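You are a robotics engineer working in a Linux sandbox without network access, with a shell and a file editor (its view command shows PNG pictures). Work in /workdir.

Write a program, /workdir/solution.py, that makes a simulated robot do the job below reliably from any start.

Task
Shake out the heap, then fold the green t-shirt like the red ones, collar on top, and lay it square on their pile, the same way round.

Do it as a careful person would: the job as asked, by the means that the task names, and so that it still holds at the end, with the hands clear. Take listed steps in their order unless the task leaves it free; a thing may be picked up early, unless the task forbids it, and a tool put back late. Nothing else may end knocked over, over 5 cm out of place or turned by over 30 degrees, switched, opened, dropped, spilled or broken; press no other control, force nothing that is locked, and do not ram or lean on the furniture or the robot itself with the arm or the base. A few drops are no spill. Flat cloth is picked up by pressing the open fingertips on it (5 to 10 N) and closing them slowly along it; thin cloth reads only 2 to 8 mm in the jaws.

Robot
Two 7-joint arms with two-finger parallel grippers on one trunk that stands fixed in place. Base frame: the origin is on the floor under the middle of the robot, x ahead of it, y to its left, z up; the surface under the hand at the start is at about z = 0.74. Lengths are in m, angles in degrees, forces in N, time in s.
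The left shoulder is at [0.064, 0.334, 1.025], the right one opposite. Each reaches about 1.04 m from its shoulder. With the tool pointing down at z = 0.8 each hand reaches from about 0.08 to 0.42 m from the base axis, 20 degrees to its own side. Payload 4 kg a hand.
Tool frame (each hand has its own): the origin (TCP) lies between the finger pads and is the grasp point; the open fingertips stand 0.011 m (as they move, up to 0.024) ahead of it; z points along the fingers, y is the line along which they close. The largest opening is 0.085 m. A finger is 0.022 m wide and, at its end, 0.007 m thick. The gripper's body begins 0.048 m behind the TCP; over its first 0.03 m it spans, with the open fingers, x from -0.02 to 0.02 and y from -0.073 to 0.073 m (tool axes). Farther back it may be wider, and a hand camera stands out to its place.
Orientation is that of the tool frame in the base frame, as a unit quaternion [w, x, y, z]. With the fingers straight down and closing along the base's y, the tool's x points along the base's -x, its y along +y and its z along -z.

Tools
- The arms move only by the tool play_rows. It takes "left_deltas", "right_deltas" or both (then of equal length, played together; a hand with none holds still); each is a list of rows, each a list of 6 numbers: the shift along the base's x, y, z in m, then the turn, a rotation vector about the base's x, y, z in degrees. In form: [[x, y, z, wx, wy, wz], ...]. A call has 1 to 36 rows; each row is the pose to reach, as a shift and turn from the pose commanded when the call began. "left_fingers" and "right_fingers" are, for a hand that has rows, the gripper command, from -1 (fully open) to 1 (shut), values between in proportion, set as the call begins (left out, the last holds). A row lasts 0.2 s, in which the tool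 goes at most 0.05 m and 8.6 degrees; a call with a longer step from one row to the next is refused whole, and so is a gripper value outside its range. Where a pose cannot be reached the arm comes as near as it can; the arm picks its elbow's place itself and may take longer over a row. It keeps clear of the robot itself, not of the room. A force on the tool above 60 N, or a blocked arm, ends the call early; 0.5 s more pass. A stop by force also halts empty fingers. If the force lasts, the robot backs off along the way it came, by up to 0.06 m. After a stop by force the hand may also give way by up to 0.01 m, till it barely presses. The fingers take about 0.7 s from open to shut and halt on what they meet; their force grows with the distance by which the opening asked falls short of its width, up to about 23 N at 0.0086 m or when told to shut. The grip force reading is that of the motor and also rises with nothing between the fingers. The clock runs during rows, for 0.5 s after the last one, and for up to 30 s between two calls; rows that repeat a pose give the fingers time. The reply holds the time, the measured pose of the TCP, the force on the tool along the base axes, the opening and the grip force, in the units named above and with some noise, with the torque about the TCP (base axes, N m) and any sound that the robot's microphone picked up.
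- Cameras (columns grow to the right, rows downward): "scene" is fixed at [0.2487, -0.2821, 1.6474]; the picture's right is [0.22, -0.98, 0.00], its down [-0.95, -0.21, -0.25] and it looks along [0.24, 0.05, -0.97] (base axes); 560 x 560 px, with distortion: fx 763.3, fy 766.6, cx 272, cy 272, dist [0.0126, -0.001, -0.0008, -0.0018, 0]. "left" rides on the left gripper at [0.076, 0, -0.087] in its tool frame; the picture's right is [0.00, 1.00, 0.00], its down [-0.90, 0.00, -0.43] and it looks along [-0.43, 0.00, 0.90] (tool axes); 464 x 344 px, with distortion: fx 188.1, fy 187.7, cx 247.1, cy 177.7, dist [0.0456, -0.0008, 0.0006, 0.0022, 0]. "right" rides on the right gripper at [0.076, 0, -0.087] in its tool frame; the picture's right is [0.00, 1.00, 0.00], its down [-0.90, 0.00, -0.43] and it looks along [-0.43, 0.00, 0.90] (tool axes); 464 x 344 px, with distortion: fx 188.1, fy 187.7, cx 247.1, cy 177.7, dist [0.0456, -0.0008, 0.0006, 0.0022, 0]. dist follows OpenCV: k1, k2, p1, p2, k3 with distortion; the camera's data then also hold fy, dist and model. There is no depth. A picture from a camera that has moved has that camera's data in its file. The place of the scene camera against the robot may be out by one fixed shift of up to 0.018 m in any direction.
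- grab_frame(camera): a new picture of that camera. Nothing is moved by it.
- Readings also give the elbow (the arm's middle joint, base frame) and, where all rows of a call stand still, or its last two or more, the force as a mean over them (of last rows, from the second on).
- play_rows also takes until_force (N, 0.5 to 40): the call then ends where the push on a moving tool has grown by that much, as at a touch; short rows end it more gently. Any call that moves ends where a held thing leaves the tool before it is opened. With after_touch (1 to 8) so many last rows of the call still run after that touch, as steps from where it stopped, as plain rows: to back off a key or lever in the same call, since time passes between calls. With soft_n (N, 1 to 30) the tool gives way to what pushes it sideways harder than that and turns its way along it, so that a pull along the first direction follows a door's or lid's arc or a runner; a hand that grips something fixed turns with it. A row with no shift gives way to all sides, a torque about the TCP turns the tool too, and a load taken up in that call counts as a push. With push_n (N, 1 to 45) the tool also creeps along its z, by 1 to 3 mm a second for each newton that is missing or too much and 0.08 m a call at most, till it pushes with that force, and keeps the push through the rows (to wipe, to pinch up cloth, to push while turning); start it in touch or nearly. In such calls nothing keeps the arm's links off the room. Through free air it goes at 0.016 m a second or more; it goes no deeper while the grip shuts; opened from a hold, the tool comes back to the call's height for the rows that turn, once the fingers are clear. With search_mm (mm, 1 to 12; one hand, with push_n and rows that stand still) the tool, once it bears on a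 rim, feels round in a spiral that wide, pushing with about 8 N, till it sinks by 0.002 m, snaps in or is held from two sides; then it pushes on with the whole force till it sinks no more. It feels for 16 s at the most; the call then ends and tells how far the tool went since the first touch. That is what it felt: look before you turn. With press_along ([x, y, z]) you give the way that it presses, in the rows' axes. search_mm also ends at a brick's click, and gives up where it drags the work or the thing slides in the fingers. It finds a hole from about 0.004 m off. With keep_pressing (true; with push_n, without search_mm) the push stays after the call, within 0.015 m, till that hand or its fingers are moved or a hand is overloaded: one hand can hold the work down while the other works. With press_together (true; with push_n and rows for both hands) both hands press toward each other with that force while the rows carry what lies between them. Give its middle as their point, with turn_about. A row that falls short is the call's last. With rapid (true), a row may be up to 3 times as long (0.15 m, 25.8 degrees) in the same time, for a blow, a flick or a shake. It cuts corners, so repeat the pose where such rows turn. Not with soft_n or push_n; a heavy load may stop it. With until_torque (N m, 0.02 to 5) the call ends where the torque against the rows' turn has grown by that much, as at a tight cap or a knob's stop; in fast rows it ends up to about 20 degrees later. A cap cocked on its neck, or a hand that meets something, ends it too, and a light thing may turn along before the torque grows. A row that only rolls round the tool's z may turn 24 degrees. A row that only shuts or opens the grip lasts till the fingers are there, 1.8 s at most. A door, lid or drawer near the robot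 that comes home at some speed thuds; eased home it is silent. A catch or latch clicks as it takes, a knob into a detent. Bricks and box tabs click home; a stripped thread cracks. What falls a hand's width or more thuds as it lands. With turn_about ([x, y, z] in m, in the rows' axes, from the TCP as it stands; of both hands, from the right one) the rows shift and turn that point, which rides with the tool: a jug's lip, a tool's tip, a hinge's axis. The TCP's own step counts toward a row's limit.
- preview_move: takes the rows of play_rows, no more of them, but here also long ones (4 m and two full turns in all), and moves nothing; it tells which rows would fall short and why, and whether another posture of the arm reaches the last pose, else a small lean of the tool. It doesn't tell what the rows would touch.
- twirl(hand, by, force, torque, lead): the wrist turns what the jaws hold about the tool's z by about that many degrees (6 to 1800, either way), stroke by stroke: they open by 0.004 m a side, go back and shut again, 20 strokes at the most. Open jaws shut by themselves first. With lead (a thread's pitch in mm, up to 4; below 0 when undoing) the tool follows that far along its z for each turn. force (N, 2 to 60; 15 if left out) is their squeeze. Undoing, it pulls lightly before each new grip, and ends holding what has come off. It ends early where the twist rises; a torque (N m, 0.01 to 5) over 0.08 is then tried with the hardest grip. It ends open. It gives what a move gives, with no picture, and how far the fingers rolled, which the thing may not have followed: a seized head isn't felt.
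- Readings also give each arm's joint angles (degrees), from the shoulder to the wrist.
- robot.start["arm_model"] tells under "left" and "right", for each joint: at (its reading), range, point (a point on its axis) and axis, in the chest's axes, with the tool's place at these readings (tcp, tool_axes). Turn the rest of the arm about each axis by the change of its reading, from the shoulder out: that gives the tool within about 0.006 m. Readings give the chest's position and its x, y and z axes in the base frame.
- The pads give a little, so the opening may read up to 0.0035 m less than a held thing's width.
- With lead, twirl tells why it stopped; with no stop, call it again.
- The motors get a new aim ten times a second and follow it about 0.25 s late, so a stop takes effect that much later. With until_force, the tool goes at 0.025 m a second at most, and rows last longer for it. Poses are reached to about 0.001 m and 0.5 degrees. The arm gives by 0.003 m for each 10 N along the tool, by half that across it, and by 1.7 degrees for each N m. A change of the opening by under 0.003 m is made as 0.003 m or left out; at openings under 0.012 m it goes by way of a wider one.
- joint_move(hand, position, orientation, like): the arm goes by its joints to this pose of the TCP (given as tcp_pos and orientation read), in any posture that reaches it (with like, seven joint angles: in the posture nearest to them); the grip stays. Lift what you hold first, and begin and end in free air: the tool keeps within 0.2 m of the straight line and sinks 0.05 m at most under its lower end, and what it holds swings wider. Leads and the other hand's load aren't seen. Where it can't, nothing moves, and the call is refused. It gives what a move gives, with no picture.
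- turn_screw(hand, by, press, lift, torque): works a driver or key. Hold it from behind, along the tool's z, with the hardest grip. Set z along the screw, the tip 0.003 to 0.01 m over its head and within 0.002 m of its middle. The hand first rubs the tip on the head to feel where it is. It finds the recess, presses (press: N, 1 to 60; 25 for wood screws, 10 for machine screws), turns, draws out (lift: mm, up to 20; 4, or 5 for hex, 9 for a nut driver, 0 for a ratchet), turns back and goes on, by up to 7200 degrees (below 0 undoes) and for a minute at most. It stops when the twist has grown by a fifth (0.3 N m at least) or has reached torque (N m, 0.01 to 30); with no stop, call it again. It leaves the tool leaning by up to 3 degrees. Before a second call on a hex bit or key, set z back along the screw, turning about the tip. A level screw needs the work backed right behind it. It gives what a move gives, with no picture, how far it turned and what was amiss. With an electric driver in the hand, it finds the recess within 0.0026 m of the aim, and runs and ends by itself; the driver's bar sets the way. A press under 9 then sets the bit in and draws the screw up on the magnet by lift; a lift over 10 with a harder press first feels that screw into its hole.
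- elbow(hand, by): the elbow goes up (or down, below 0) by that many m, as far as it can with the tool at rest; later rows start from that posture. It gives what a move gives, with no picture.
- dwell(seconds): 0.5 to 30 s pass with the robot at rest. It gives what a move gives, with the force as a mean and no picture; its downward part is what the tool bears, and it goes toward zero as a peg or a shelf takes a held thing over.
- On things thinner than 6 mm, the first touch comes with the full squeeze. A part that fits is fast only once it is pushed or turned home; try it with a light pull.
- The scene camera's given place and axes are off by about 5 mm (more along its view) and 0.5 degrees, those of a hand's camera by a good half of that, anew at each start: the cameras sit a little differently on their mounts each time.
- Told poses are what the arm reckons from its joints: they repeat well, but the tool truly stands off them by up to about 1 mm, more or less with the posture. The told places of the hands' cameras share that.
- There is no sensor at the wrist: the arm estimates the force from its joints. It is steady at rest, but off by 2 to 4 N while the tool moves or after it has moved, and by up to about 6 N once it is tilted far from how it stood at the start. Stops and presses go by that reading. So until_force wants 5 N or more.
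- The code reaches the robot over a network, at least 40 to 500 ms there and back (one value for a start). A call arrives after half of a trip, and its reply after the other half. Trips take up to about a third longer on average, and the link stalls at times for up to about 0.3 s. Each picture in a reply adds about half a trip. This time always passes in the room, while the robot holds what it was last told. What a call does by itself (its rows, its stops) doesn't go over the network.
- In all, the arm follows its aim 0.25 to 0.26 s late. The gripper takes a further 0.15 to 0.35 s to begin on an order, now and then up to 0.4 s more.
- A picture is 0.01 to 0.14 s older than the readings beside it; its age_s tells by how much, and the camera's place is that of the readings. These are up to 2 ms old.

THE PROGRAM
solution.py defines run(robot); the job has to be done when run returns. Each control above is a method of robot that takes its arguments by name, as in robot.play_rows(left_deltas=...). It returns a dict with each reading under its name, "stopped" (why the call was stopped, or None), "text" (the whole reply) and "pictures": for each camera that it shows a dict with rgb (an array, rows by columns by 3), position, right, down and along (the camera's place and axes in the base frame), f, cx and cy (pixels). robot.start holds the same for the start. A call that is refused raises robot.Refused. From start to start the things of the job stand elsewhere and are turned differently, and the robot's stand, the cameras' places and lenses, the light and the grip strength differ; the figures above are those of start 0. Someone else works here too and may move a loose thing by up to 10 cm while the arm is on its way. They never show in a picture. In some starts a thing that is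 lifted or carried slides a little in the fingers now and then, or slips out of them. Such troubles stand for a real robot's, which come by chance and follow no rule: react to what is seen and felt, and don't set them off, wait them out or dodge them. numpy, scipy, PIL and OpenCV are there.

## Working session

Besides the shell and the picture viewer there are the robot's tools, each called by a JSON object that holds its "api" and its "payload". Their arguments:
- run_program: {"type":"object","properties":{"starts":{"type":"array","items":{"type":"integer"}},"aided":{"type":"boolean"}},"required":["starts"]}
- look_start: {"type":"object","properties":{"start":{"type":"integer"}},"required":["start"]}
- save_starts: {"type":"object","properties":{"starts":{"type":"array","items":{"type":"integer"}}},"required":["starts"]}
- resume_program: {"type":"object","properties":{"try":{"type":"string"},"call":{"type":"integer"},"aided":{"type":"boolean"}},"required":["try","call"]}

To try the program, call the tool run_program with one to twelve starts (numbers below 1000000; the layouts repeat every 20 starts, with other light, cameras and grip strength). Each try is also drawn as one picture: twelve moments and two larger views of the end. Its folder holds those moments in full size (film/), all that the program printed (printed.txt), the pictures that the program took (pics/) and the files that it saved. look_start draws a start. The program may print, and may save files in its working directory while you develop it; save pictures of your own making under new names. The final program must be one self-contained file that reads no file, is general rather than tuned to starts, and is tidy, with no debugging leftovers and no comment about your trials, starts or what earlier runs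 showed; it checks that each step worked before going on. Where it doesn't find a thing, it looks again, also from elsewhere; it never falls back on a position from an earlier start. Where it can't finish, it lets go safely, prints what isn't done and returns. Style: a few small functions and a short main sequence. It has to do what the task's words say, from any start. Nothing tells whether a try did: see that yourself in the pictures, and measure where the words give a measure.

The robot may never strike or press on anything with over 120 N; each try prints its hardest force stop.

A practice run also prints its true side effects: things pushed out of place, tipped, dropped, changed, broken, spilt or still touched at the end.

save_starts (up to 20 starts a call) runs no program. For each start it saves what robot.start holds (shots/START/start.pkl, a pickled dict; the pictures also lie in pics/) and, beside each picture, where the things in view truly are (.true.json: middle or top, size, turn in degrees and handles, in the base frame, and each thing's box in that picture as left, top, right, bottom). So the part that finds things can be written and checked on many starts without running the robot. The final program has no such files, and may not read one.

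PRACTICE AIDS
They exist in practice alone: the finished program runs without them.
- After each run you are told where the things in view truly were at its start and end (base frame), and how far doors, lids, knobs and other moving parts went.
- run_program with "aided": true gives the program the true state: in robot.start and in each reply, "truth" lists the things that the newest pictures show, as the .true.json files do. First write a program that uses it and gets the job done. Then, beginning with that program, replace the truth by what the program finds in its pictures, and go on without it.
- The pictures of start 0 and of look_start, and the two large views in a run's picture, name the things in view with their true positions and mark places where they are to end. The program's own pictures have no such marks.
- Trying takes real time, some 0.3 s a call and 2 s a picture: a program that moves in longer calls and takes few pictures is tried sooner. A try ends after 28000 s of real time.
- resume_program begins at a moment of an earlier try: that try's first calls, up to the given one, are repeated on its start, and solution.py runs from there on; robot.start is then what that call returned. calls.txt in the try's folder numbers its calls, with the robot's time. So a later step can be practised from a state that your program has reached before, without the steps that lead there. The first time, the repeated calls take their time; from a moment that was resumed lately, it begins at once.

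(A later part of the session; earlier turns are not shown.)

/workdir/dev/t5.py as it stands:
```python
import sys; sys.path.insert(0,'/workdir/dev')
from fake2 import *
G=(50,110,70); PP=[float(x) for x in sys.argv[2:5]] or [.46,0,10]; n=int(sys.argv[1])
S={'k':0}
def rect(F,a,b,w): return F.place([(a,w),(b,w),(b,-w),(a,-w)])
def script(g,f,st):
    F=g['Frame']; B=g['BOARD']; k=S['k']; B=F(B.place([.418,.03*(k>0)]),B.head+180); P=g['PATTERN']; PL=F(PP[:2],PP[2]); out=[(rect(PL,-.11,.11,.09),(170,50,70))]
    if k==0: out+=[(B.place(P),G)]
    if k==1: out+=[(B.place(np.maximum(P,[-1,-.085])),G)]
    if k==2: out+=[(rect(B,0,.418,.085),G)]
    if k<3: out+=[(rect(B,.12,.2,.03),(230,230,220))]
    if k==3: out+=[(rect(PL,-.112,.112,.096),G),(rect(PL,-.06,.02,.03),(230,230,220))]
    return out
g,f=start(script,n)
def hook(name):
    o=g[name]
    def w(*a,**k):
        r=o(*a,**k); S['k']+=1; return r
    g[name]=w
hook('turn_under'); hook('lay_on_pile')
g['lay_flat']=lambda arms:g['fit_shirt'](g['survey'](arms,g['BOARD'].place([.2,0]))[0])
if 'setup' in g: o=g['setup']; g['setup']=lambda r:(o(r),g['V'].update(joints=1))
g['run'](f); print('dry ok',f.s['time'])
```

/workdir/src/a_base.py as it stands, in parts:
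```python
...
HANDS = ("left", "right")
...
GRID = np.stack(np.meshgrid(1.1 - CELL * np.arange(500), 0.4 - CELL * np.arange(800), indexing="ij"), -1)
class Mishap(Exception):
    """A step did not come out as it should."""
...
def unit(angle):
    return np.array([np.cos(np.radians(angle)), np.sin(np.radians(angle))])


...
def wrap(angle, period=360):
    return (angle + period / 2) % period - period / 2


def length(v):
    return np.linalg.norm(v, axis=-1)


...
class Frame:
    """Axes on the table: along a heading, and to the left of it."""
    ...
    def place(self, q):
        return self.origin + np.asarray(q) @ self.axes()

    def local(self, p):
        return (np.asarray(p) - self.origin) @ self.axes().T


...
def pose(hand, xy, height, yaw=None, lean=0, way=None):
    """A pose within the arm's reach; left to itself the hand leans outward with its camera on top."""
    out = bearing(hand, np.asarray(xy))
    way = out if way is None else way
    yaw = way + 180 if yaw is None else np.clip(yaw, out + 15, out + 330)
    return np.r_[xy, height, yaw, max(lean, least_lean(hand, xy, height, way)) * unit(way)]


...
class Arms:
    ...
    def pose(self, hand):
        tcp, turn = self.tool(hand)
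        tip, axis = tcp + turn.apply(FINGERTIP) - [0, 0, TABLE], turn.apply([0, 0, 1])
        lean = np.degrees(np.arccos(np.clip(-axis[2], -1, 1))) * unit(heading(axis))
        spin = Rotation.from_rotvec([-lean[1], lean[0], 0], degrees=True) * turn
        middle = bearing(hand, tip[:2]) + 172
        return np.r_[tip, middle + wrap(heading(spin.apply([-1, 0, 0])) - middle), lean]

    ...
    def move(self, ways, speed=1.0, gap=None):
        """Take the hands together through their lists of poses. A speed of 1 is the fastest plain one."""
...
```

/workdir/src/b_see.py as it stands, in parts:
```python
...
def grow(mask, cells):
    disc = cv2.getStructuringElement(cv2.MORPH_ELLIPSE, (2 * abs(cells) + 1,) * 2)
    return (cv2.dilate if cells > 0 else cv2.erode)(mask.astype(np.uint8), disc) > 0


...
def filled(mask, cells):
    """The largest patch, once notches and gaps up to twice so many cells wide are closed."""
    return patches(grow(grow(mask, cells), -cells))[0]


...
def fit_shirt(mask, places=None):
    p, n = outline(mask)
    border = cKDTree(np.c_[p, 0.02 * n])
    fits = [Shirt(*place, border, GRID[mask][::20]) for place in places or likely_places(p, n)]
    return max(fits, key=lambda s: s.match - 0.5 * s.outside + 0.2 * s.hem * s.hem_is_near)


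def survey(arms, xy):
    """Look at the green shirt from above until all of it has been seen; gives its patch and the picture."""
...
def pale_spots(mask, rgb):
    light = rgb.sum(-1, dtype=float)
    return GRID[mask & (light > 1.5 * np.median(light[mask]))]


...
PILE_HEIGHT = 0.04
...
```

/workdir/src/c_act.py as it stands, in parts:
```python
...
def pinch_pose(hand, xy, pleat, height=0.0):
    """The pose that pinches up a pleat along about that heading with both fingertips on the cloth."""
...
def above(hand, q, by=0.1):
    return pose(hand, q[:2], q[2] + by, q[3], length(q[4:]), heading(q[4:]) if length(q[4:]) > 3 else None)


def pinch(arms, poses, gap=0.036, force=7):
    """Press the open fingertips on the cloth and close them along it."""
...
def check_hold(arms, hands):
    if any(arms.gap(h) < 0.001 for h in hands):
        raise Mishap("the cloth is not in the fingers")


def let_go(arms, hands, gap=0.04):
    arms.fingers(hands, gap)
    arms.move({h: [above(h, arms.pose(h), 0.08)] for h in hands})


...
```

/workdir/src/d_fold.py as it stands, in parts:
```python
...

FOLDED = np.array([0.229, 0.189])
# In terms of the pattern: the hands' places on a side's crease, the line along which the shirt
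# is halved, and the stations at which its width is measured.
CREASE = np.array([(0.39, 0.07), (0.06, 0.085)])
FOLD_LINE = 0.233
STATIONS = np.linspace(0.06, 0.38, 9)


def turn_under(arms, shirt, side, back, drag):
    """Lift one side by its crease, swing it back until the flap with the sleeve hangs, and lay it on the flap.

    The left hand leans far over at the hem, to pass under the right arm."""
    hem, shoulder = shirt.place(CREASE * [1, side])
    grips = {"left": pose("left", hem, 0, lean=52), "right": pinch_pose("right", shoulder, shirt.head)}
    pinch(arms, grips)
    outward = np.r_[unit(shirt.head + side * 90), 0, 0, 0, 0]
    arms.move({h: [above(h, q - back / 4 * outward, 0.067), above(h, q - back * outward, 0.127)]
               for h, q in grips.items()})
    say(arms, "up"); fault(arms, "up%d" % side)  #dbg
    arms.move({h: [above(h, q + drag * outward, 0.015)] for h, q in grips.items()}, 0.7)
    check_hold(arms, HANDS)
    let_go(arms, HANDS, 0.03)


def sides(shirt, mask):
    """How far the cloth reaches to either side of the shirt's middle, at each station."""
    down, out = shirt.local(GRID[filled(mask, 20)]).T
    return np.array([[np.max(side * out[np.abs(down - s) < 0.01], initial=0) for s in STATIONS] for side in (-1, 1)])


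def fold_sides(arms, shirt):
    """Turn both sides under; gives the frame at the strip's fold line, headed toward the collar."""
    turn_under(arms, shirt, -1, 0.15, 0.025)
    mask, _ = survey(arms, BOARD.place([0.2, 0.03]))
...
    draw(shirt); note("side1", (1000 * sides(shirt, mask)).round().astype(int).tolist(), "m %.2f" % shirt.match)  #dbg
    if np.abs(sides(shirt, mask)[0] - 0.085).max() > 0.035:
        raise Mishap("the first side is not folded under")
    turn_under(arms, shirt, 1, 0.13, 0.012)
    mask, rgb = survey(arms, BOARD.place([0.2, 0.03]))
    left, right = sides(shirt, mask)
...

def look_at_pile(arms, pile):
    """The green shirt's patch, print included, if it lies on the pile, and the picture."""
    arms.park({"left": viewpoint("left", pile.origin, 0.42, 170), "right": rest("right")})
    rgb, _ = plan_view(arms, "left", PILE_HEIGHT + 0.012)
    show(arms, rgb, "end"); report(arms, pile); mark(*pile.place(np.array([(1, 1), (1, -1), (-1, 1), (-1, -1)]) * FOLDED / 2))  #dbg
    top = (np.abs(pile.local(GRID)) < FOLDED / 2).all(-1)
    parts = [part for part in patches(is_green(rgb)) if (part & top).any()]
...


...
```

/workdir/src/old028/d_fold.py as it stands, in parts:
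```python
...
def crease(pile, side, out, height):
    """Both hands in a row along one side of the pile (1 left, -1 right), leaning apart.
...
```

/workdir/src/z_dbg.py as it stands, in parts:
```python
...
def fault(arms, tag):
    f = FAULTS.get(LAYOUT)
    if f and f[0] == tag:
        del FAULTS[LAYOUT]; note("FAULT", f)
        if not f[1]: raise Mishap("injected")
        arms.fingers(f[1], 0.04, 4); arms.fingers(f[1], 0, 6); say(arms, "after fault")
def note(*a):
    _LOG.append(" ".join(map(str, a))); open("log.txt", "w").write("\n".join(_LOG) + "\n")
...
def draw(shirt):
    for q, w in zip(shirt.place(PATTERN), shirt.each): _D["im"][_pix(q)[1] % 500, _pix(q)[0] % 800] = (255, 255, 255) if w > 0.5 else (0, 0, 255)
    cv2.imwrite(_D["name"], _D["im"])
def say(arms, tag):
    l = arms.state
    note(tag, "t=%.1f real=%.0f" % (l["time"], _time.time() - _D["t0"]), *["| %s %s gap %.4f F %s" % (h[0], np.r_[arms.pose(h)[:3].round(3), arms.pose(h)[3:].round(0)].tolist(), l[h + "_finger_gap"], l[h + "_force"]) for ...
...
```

View /tmp/a.png

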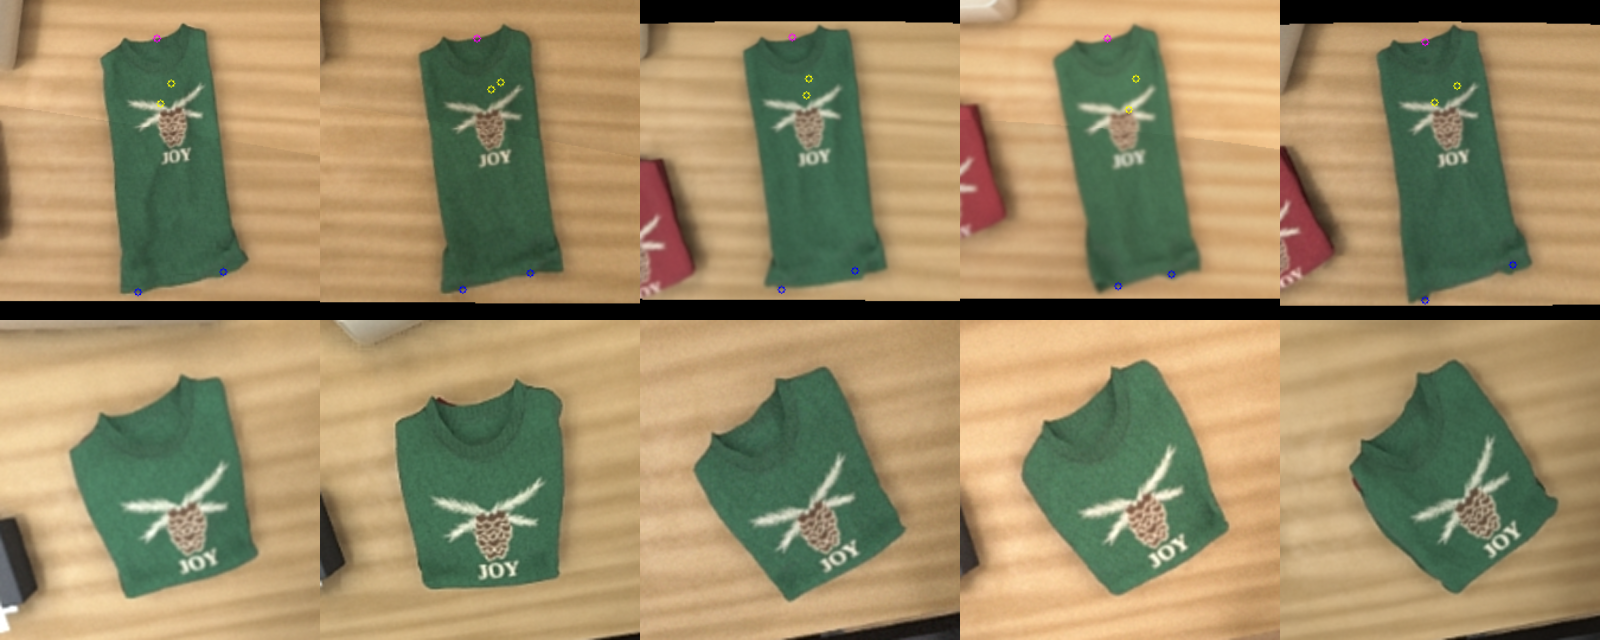

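View /workdir/runs/033_start143/film.png

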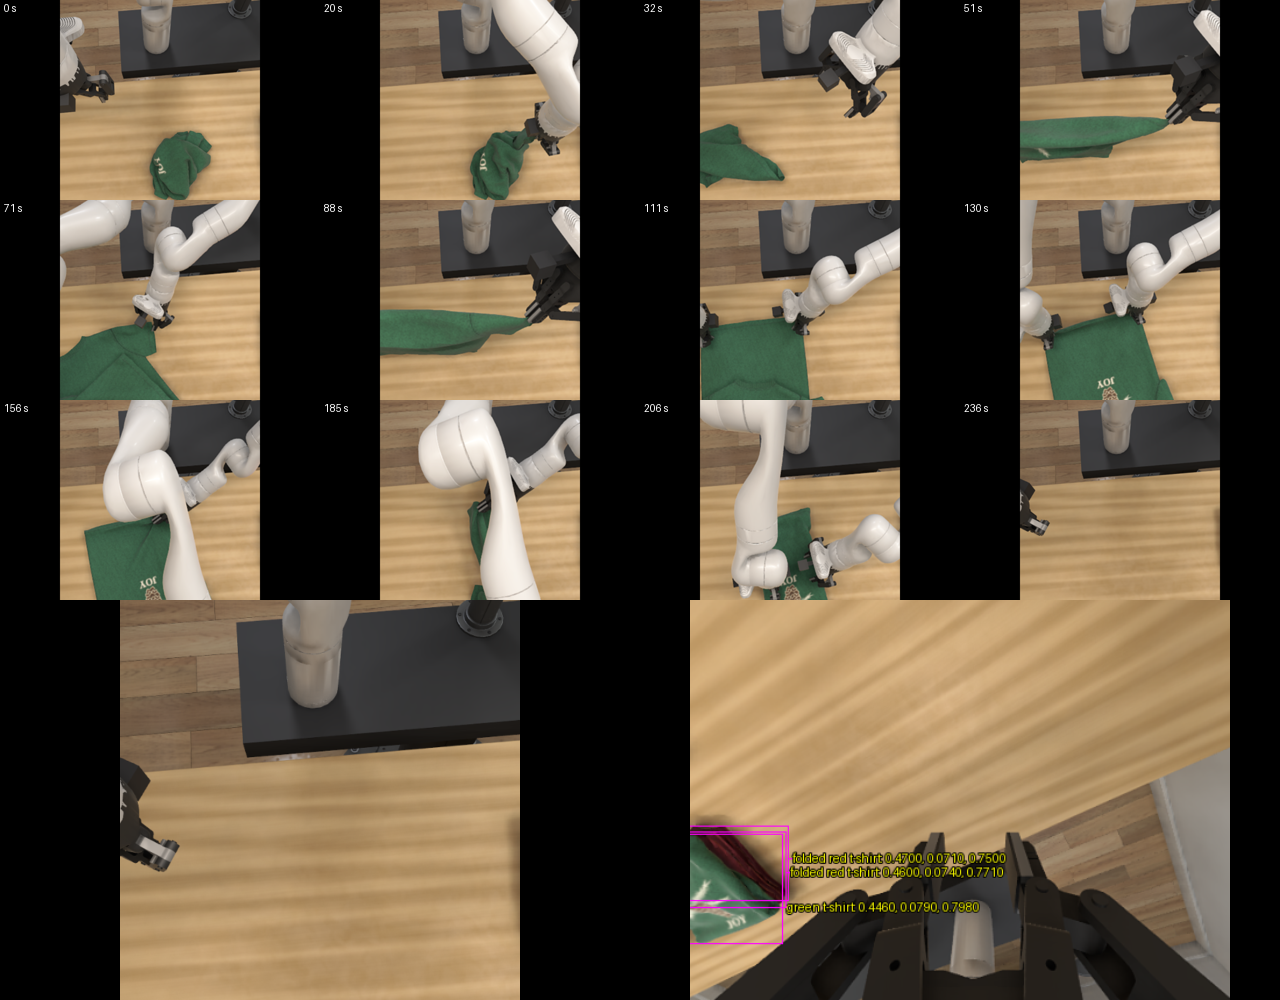

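```bash
cd /workdir/src; python - <<'E'
s=open('d_fold.py').read()
a=s.index("FOLDED = "); b=s.index("def look_at_pile")
s=s[:a]+'''FOLDED = np.array([0.229, 0.189])
# In terms of the pattern: the hands' places on each side's crease, the line along which the shirt
# is halved, and the stations at which its width is measured.
LEFT_CREASE = [(0.39, -0.055), (0.06, -0.086)]
RIGHT_CREASE = [(0.39, 0.07), (0.06, 0.086)]
FOLD_LINE = 0.233
STATIONS = np.linspace(0.06, 0.34, 8)
# The hands' distance on the fold line, and the tilt of their grips that keeps the hanging shoulders from unrolling.
SPAN, CURL = 0.118, 20


def turn_under(arms, shirt, crease, back, drag):
    """Lift one side by its crease, swing it back until the flap with the sleeve hangs, and lay it on the flap.

    The left hand leans far over at the hem, to pass under the right arm."""
    hem, shoulder = shirt.place(crease)
    grips = {"left": pose("left", hem, 0, lean=52), "right": pinch_pose("right", shoulder, shirt.head)}
    pinch(arms, grips)
    outward = np.r_[np.sign(crease[0][1]) * unit(shirt.head + 90), 0, 0, 0, 0]
    arms.move({h: [above(h, q - back / 4 * outward, 0.067), above(h, q - back * outward, 0.127)]
               for h, q in grips.items()})
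    say(arms, "up"); fault(arms, "up%d" % np.sign(crease[0][1]))  #dbg
    arms.move({h: [above(h, q + drag * outward, 0.015)] for h, q in grips.items()}, 0.7)
    check_hold(arms, HANDS)
    let_go(arms, HANDS, 0.03)


def sides(shirt, mask):
    """How far the cloth reaches to the left and to the right of the shirt's middle, at each station."""
    down, out = shirt.local(GRID[filled(mask, 20)]).T
    note("hemend", [round(1000 * np.max(side * out[down > 0.36], initial=0)) for side in (-1, 1)])  #dbg
    return [np.array([np.max(side * out[np.abs(down - s) < 0.01], initial=0) for s in STATIONS]) for side in (-1, 1)]


def fold_sides(arms, shirt):
    """Turn both sides under; gives the frame in the middle of the strip's fold line, headed toward the collar."""
    turn_under(arms, shirt, LEFT_CREASE, 0.15, 0.025)
    mask, _ = survey(arms, shirt.place([0.22, -0.03]))
    shirt = fit_shirt(mask, [(shirt.place([0, -0.04]), shirt.head)])
    left, _ = sides(shirt, mask)
    draw(shirt); note("side1", (1000 * left).round().astype(int).tolist(), "m %.2f" % shirt.match); fault(arms, "side1")  #dbg
    if np.abs(left - 0.085).max() > 0.055:
        raise Mishap("the first side is not folded under")
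    turn_under(arms, shirt, RIGHT_CREASE, 0.13, 0.012)
    mask, rgb = survey(arms, shirt.place([0.22, 0]))
    left, right = sides(shirt, mask)
    slope, middle = np.polyfit(STATIONS, (right - left) / 2, 1)
    note("side2", (1000 * (left + right)).round().astype(int).tolist(), "slope %.1f print %.0f" % (np.degrees(slope), 1000 * (np.median(shirt.local(pale_spots(grow(filled(mask, 20), -5), rgb))[:, 1]) - middle - 0.15 * slope))); fault(arms, "side2")  #dbg
    if np.abs(left + right - 0.18).max() > 0.055:
        raise Mishap("the second side is not folded under")
    down = shirt.local(GRID[mask])[:, 0].min() + FOLD_LINE
    return Frame(shirt.place([down, middle + slope * down]), wrap(shirt.head + 180 + np.degrees(slope)))


def abreast(hand, side, line, height, lean):
    """A hand's pose on one side of a line's middle, leaning toward the other hand by at least so much."""
    q = pose(hand, line.place([0, side * SPAN / 2]), height, line.head + 90)
    inward = unit(line.head - side * 90)
    return q + np.r_[0, 0, 0, 0, max(lean - q[4:] @ inward, 0) * inward]


def carry_abreast(arms, stops, speed=1.0):
    """Take the hands side by side through stops given as (line, height, both leans)."""
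    arms.move({hand: [abreast(hand, 1 - 2 * k, line, height, leans[k]) for line, height, leans in stops]
               for k, hand in enumerate(HANDS)}, speed)
    say(arms, "carry")  #dbg
    check_hold(arms, HANDS)


def halve(arms, line):
    """Lift the strip by its fold line, flaps included, so that the hem falls behind the chest; gives the leans."""
    spots = line.place([(0, SPAN / 2 - 0.006), (0, 0.002 - SPAN / 2)])
    pinch(arms, {h: pinch_pose(h, p, line.head + 90, 0.004) for h, p in zip(HANDS, spots)}, 0.06, 8)
    leans = np.array([length(arms.pose(h)[4:]) for h in HANDS])
    carry_abreast(arms, [(line, 0.12, leans), (line, 0.31, leans + CURL)])
    fault(arms, "hung")  #dbg
    return leans + CURL


def lay_on_pile(arms, pile, leans):
    """Bring the folded shirt over the pile's far edge and trail it down, chest up."""
    far, near = (Frame(pile.place([s, 0]), pile.head) for s in (0.13, -0.094))
    carry_abreast(arms, [(far, 0.31, leans)])
    carry_abreast(arms, [(far, PILE_HEIGHT + 0.22, leans), (near, PILE_HEIGHT + 0.016, (15, 12))], 0.7)
    let_go(arms, HANDS, 0.035)


'''+s[b:]
open('d_fold.py','w').write(s)
E
python build.py dev 0 a_base.py b_see.py c_act.py d_fold.py; cd /tmp/dry; python /workdir/dev/t5.py 4; grep -E '^(side|neat|result|MISH|carry)' log.txt | cut -c1-200; python /workdir/dev/t3.py 4
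```

```text
near arms 0.13 [ 0.37 -0.51  0.88] [ 0.69 -0.44  0.89] ['move', 'turn_under', 'w', 'fold_sides']
dry ok 48.0
side1 [87, 87, 88, 87, 87, 87, 87, 88] m 0.61
side2 [172, 172, 172, 172, 172, 172, 172, 173] slope -0.0 print 0
carry t=39.0 real=1 | l [0.498, -0.32, 0.31, 100.0, 20.0, -40.0] gap 0.0040 F [0, 0, 7.0] | r [0.519, -0.436, 0.31, 100.0, -3.0, 20.0] gap 0.0040 F [0, 0, 7.0] [48, 36, -9, 69, -4, 31, 29] [-29, 31, -
carry t=41.6 real=1 | l [0.578, 0.081, 0.31, 100.0, 7.0, -42.0] gap 0.0040 F [0, 0, 7.0] | r [0.598, -0.036, 0.31, 100.0, 3.0, 21.0] gap 0.0040 F [0, 0, 7.0] [-14, 28, -26, 84, -33, 60, 86] [15, 34, -
carry t=44.5 real=1 | l [0.357, 0.042, 0.056, 100.0, 3.0, -15.0] gap 0.0040 F [0, 0, 7.0] | r [0.378, -0.074, 0.056, 100.0, -2.0, 12.0] gap 0.0040 F [0, 0, 7.0] [32, 29, -5, 123, -26, 19, 68] [25, 31,
result [-1.  3. -1.  3.]
neat size 6 off 1 loose 1
near arms 0.13 [ 0.37 -0.51  0.88] [ 0.69 -0.44  0.89] ['move', 'turn_under', 'w', 'fold_sides']
dry ok 120.50000000000004
```

```bash
cd /workdir/src; wc -l *.py; cat d_fold.py; cat z_dbg.py; cat build.py
```

```text
   181 a_base.py
   258 b_see.py
    12 build.py
   236 c_act.py
   128 d_exp.py
   156 d_fold.py
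    86 d_lit.py
    55 e_res.py
   171 old_a_base_018.py
   221 old_b_see_018.py
   170 old_c_act_013.py
   176 old_c_act_018.py
   108 old_d_exp_013.py
    97 old_d_exp_016.py
   128 old_d_exp_018.py
    18 p_ph2.py
    61 p_phantom.py
    11 p_prev.py
    65 z_dbg.py
  2338 total


# ---------------------------------------------------------------- folding

FOLDED = np.array([0.229, 0.189])
# In terms of the pattern: the hands' places on each side's crease, the line along which the shirt
# is halved, and the stations at which its width is measured.
LEFT_CREASE = [(0.39, -0.055), (0.06, -0.086)]
RIGHT_CREASE = [(0.39, 0.07), (0.06, 0.086)]
FOLD_LINE = 0.233
STATIONS = np.linspace(0.06, 0.34, 8)
# The hands' distance on the fold line, and the tilt of their grips that keeps the hanging shoulders from unrolling.
SPAN, CURL = 0.118, 20


def turn_under(arms, shirt, crease, back, drag):
    """Lift one side by its crease, swing it back until the flap with the sleeve hangs, and lay it on the flap.

    The left hand leans far over at the hem, to pass under the right arm."""
    hem, shoulder = shirt.place(crease)
    grips = {"left": pose("left", hem, 0, lean=52), "right": pinch_pose("right", shoulder, shirt.head)}
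    pinch(arms, grips)
    outward = np.r_[np.sign(crease[0][1]) * unit(shirt.head + 90), 0, 0, 0, 0]
    arms.move({h: [above(h, q - back / 4 * outward, 0.067), above(h, q - back * outward, 0.127)]
               for h, q in grips.items()})
    say(arms, "up"); fault(arms, "up%d" % np.sign(crease[0][1]))  #dbg
    arms.move({h: [above(h, q + drag * outward, 0.015)] for h, q in grips.items()}, 0.7)
    check_hold(arms, HANDS)
    let_go(arms, HANDS, 0.03)


def sides(shirt, mask):
    """How far the cloth reaches to the left and to the right of the shirt's middle, at each station."""
    down, out = shirt.local(GRID[filled(mask, 20)]).T
    note("hemend", [round(1000 * np.max(side * out[down > 0.36], initial=0)) for side in (-1, 1)])  #dbg
    return [np.array([np.max(side * out[np.abs(down - s) < 0.01], initial=0) for s in STATIONS]) for side in (-1, 1)]


def fold_sides(arms, shirt):
    """Turn both sides under; gives the frame in the middle of the strip's fold line, headed toward the collar."""
    turn_under(arms, shirt, LEFT_CREASE, 0.15, 0.025)
    mask, _ = survey(arms, shirt.place([0.22, -0.03]))
    shirt = fit_shirt(mask, [(shirt.place([0, -0.04]), shirt.head)])
    left, _ = sides(shirt, mask)
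    draw(shirt); note("side1", (1000 * left).round().astype(int).tolist(), "m %.2f" % shirt.match); fault(arms, "side1")  #dbg
    if np.abs(left - 0.085).max() > 0.055:
        raise Mishap("the first side is not folded under")
    turn_under(arms, shirt, RIGHT_CREASE, 0.13, 0.012)
    mask, rgb = survey(arms, shirt.place([0.22, 0]))
    left, right = sides(shirt, mask)
    slope, middle = np.polyfit(STATIONS, (right - left) / 2, 1)
    note("side2", (1000 * (left + right)).round().astype(int).tolist(), "slope %.1f print %.0f" % (np.degrees(slope), 1000 * (np.median(shirt.local(pale_spots(grow(filled(mask, 20), -5), rgb))[:, 1]) - middle - 0.15 * slope))); fault(arms, "side2")  #dbg
    if np.abs(left + right - 0.18).max() > 0.055:
        raise Mishap("the second side is not folded under")
    down = shirt.local(GRID[mask])[:, 0].min() + FOLD_LINE
    return Frame(shirt.place([down, middle + slope * down]), wrap(shirt.head + 180 + np.degrees(slope)))


def abreast(hand, side, line, height, lean):
    """A hand's pose on one side of a line's middle, leaning toward the other hand by at least so much."""
    q = pose(hand, line.place([0, side * SPAN / 2]), height, line.head + 90)
    inward = unit(line.head - side * 90)
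    return q + np.r_[0, 0, 0, 0, max(lean - q[4:] @ inward, 0) * inward]


def carry_abreast(arms, stops, speed=1.0):
    """Take the hands side by side through stops given as (line, height, both leans)."""
    arms.move({hand: [abreast(hand, 1 - 2 * k, line, height, leans[k]) for line, height, leans in stops]
               for k, hand in enumerate(HANDS)}, speed)
    say(arms, "carry")  #dbg
    check_hold(arms, HANDS)


def halve(arms, line):
    """Lift the strip by its fold line, flaps included, so that the hem falls behind the chest; gives the leans."""
    spots = line.place([(0, SPAN / 2 - 0.006), (0, 0.002 - SPAN / 2)])
    pinch(arms, {h: pinch_pose(h, p, line.head + 90, 0.004) for h, p in zip(HANDS, spots)}, 0.06, 8)
    leans = np.array([length(arms.pose(h)[4:]) for h in HANDS])
    carry_abreast(arms, [(line, 0.12, leans), (line, 0.31, leans + CURL)])
    fault(arms, "hung")  #dbg
    return leans + CURL


def lay_on_pile(arms, pile, leans):
    """Bring the folded shirt over the pile's far edge and trail it down, chest up."""
    far, near = (Frame(pile.place([s, 0]), pile.head) for s in (0.13, -0.094))
    carry_abreast(arms, [(far, 0.31, leans)])
    carry_abreast(arms, [(far, PILE_HEIGHT + 0.22, leans), (near, PILE_HEIGHT + 0.016, (15, 12))], 0.7)
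    let_go(arms, HANDS, 0.035)


def look_at_pile(arms, pile):
    """The green shirt's patch, print included, if it lies on the pile, and the picture."""
    arms.park({"left": viewpoint("left", pile.origin, 0.42, 170), "right": rest("right")})
    rgb, _ = plan_view(arms, "left", PILE_HEIGHT + 0.012)
    show(arms, rgb, "end"); report(arms, pile); mark(*pile.place(np.array([(1, 1), (1, -1), (-1, 1), (-1, -1)]) * FOLDED / 2))  #dbg
    top = (np.abs(pile.local(GRID)) < FOLDED / 2).all(-1)
    parts = [part for part in patches(is_green(rgb)) if (part & top).any()]
    return filled(np.any(parts, 0), 20) if parts else None, rgb


def sticks_out(cloth, way):
    """How far some of the edge toward a heading stands out beyond the most of it."""
    out, across = Frame([0, 0], way).local(cloth).T
    strips = np.round(across / 0.006)
    edge = [out[strips == k].max() for k in np.unique(strips)]
    return max(edge) - np.median(edge)


def inspect(arms, pile):
    """Check that the shirt covers the pile to its edges, with the print in the middle and nothing sticking out."""
    mask, rgb = look_at_pile(arms, pile)
    if mask is None:
        raise Mishap("the shirt is not on the pile")
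    cloth, chest = pile.local(GRID[mask]), pile.local(pale_spots(grow(mask, -5), rgb))
    if len(chest) < 400 or any((red & grow(mask, 3)).any() and (red & ~grow(mask, 12)).any() for red in patches(is_red(rgb))):
        raise Mishap("the shirt does not cover the pile with its chest up")
    edges = np.abs(np.r_[-cloth.min(0), cloth.max(0)] - np.tile(FOLDED / 2, 2)).max()
    size = np.abs(np.ptp(cloth, axis=0) - FOLDED).max()
    off_middle = abs(np.median(chest[:, 1]) - np.median(cloth[:, 1]))
    loose = max(sticks_out(cloth, way) - tips for way, tips in ((0, 0.008), (90, 0), (180, 0), (270, 0)))
    note("result", (1000 * (np.r_[-cloth.min(0), cloth.max(0)] - np.tile(FOLDED / 2, 2))).round()); note("neat size %.0f off %.0f loose %.0f" % (1000 * size, 1000 * off_middle, 1000 * loose))  #dbg
    if edges > 0.02 or size > 0.022 or off_middle > 0.02 or loose > 0.013:
        raise Mishap("the fold is not neat")


def take_off(arms, pile):
    """Take a spoilt fold back to the free table. It is held by its middle, so that no red shirt comes along."""
    mask, _ = look_at_pile(arms, pile)
    if mask is not None:
        depth = ndimage.distance_transform_edt(mask)
        pinch(arms, {"left": pinch_pose("left", GRID[depth == depth.max()][0], pile.head, PILE_HEIGHT)})
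        carry_off(arms, "left")
        check_hold(arms, ["left"])
        let_go(arms, ["left"])


def run(robot):
    arms, pile = Arms(robot), None
    setup(robot); V.update(limit=260)  #dbg
    for _ in range(4):
        try:
            if pile:
                take_off(arms, pile)
            fold_line = fold_sides(arms, lay_flat(arms))
            pile = find_pile(arms)
            lay_on_pile(arms, pile, halve(arms, fold_line))
            inspect(arms, pile)
            return
        except SystemError: return  #dbg
        except Mishap as mishap:
            note("MISHAP end", mishap); say(arms, "mishap")  #dbg
            if ORDER == [0]: put_down(arms); return  #dbg
            print("This attempt failed:", mishap)
            put_down(arms)
    print("Not done: the green shirt does not lie neatly folded on the pile.")

import time as _time
_LOG, _D, V = [], {"k": 0, "t0": _time.time()}, {}
np.set_printoptions(precision=3, suppress=True)
_LAYOUTS = LAYOUT_TABLE
FAULTS = {13: ("see20", ()), 10: ("see20", ()), 4: ("see20", ()), 5: ("see150", ()), 0: ("hung", ("left",)), 1: ("hung", ("right",)),
          2: ("hung", HANDS), 3: ("up-1", ("left",)), 6: ("up1", ("left",)), 7: ("hang43", ("right",)), 8: ("hang48", ("left",)), 11: ("draw", ("right",))} if ORDER == [1] else {k: ('see20', ()) for k in (1, 3, 9, 12, 16, 19)} if ORDER == [4] else {}
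def fault(arms, tag):
    f = FAULTS.get(LAYOUT)
    if f and f[0] == tag:
        del FAULTS[LAYOUT]; note("FAULT", f)
        if not f[1]: raise Mishap("injected")
        arms.fingers(f[1], 0.04, 4); arms.fingers(f[1], 0, 6); say(arms, "after fault")
def note(*a):
    _LOG.append(" ".join(map(str, a))); open("log.txt", "w").write("\n".join(_LOG) + "\n")
def setup(robot):
    global LAYOUT
    R = [t for t in robot.start.get("truth") or [] if "red t-" in t["name"] and t["centre"][2] > 0.76]
    LAYOUT = int(np.argmin(length(np.array(_LAYOUTS) - R[0]["centre"]))) if R else -1
    note("layout", LAYOUT)
def _picture(self, hand):
    r = self.robot.grab_frame(camera=hand); _D["truth"] = r.get("truth") or _D.get("truth")
    return r["pictures"][hand]
Arms.picture = _picture
def truth(log=0):
    for t in _D.get("truth") or []:
        if t["name"].startswith("green"):
            if log: note("   truth", t["own_corners"], t["neck"], t["lies_open"], t["top_z"], t["corners"])
            return t
def _pix(p): return int(round((0.4 - p[1]) / CELL)), int(round((1.1 - p[0]) / CELL))
def show(arms, rgb, tag):
    _D["k"] += 1; _D["im"] = im = rgb[..., ::-1].copy(); _D["name"] = "v%02d_%s.png" % (_D["k"], tag)
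    cv2.imwrite("raw%02d_%s.png" % (_D["k"], tag), im)
    note("view", _D["name"], "t=%.1f" % arms.state["time"])
    g = truth(1)
    if g:
        for q, col in zip(g["own_corners"] + [g["neck"]], [(255, 0, 0)] * 2 + [(0, 255, 255)] * 2 + [(255, 0, 255)]): cv2.circle(im, _pix(q), 3, col, 1)
    cv2.imwrite(_D["name"], im)
def mark(*pts):
    if "im" not in _D: return
    for p in pts: cv2.drawMarker(_D["im"], _pix(p), (0, 0, 255), cv2.MARKER_CROSS, 7)
    cv2.imwrite(_D["name"], _D["im"])
def draw(shirt):
    for q, w in zip(shirt.place(PATTERN), shirt.each): _D["im"][_pix(q)[1] % 500, _pix(q)[0] % 800] = (255, 255, 255) if w > 0.5 else (0, 0, 255)
    cv2.imwrite(_D["name"], _D["im"])
def say(arms, tag):
    l = arms.state
    note(tag, "t=%.1f real=%.0f" % (l["time"], _time.time() - _D["t0"]), *["| %s %s gap %.4f F %s" % (h[0], np.r_[arms.pose(h)[:3].round(3), arms.pose(h)[3:].round(0)].tolist(), l[h + "_finger_gap"], l[h + "_force"]) for h in HANDS], *([np.round(l[h + "_joint angles"]).astype(int).tolist() for h in HANDS] if V.get("joints") else []))
def report(arms, pile):
    T = _D.get("truth") or []
    loc = lambda p: np.c_[1000 * pile.local(np.array(p).reshape(-1, 3)[:, :2]), 1000 * (np.array(p).reshape(-1, 3)[:, 2] - 0.782)].round().astype(int).tolist()
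    for t in T:
        if t["name"].startswith("green"):
            note("  G hem", loc(t["own_corners"][:2]), "slv", loc(t["own_corners"][2:]), "neck", loc(t["neck"])[0], "top", round(1000 * (t["top_z"] - 0.782)), "open", t["lies_open"], "cor", loc(t["corners"]))
    note("  R", *[(loc(t["centre"])[0], round(wrap(t["yaw"] + 90 - pile.head))) for t in T if "red t-shirt" in t["name"]])

def scramble(arms):
    if ORDER[0] in (0, 1, 4): return
    rng = np.random.default_rng(100 * ORDER[0] + LAYOUT)
    mask, _ = survey(arms, BOARD.place([0.2, 0])); cloth = GRID[grow(mask, -12)]
    with suppress(Mishap):
        pinch(arms, {"right": pinch_pose("right", cloth[rng.integers(len(cloth))], rng.uniform(0, 180), 0.02)})
        xy, yaw = np.array([rng.uniform(0.45, 0.58), rng.uniform(-0.48, -0.36)]), rng.uniform(60, 280)
        q = arms.pose("right"); arms.move({"right": [above("right", q, 0.25), pose("right", xy, 0.45, yaw), pose("right", xy + rng.uniform(-0.04, 0.04, 2), rng.uniform(0.08, 0.2), yaw + rng.uniform(-60, 60))]})
    let_go(arms, ["right"])
import sys,json,glob
# build.py final|dev order files...
mode=sys.argv[1]; src=''.join(open('/workdir/src/'+f).read() for f in sys.argv[3:])
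if mode=='final':
    src=''.join(l for l in src.splitlines(True) if '#dbg' not in l)
else:
    T=[]
    for i in range(20):
        A=sum([json.load(open(f))['things'] for f in glob.glob('/workdir/shots/%d/pics/*.true.json'%i)],[])
        T.append([t for t in A if 'red t-' in t['name'] and t['centre'][2]>0.76][0]['centre'])
    src+='\nORDER = [%s]\n'%sys.argv[2]+open('/workdir/src/z_dbg.py').read().replace('LAYOUT_TABLE',repr(T))
open('/workdir/solution.py','w').write(src); compile(src,'solution.py','exec')
```

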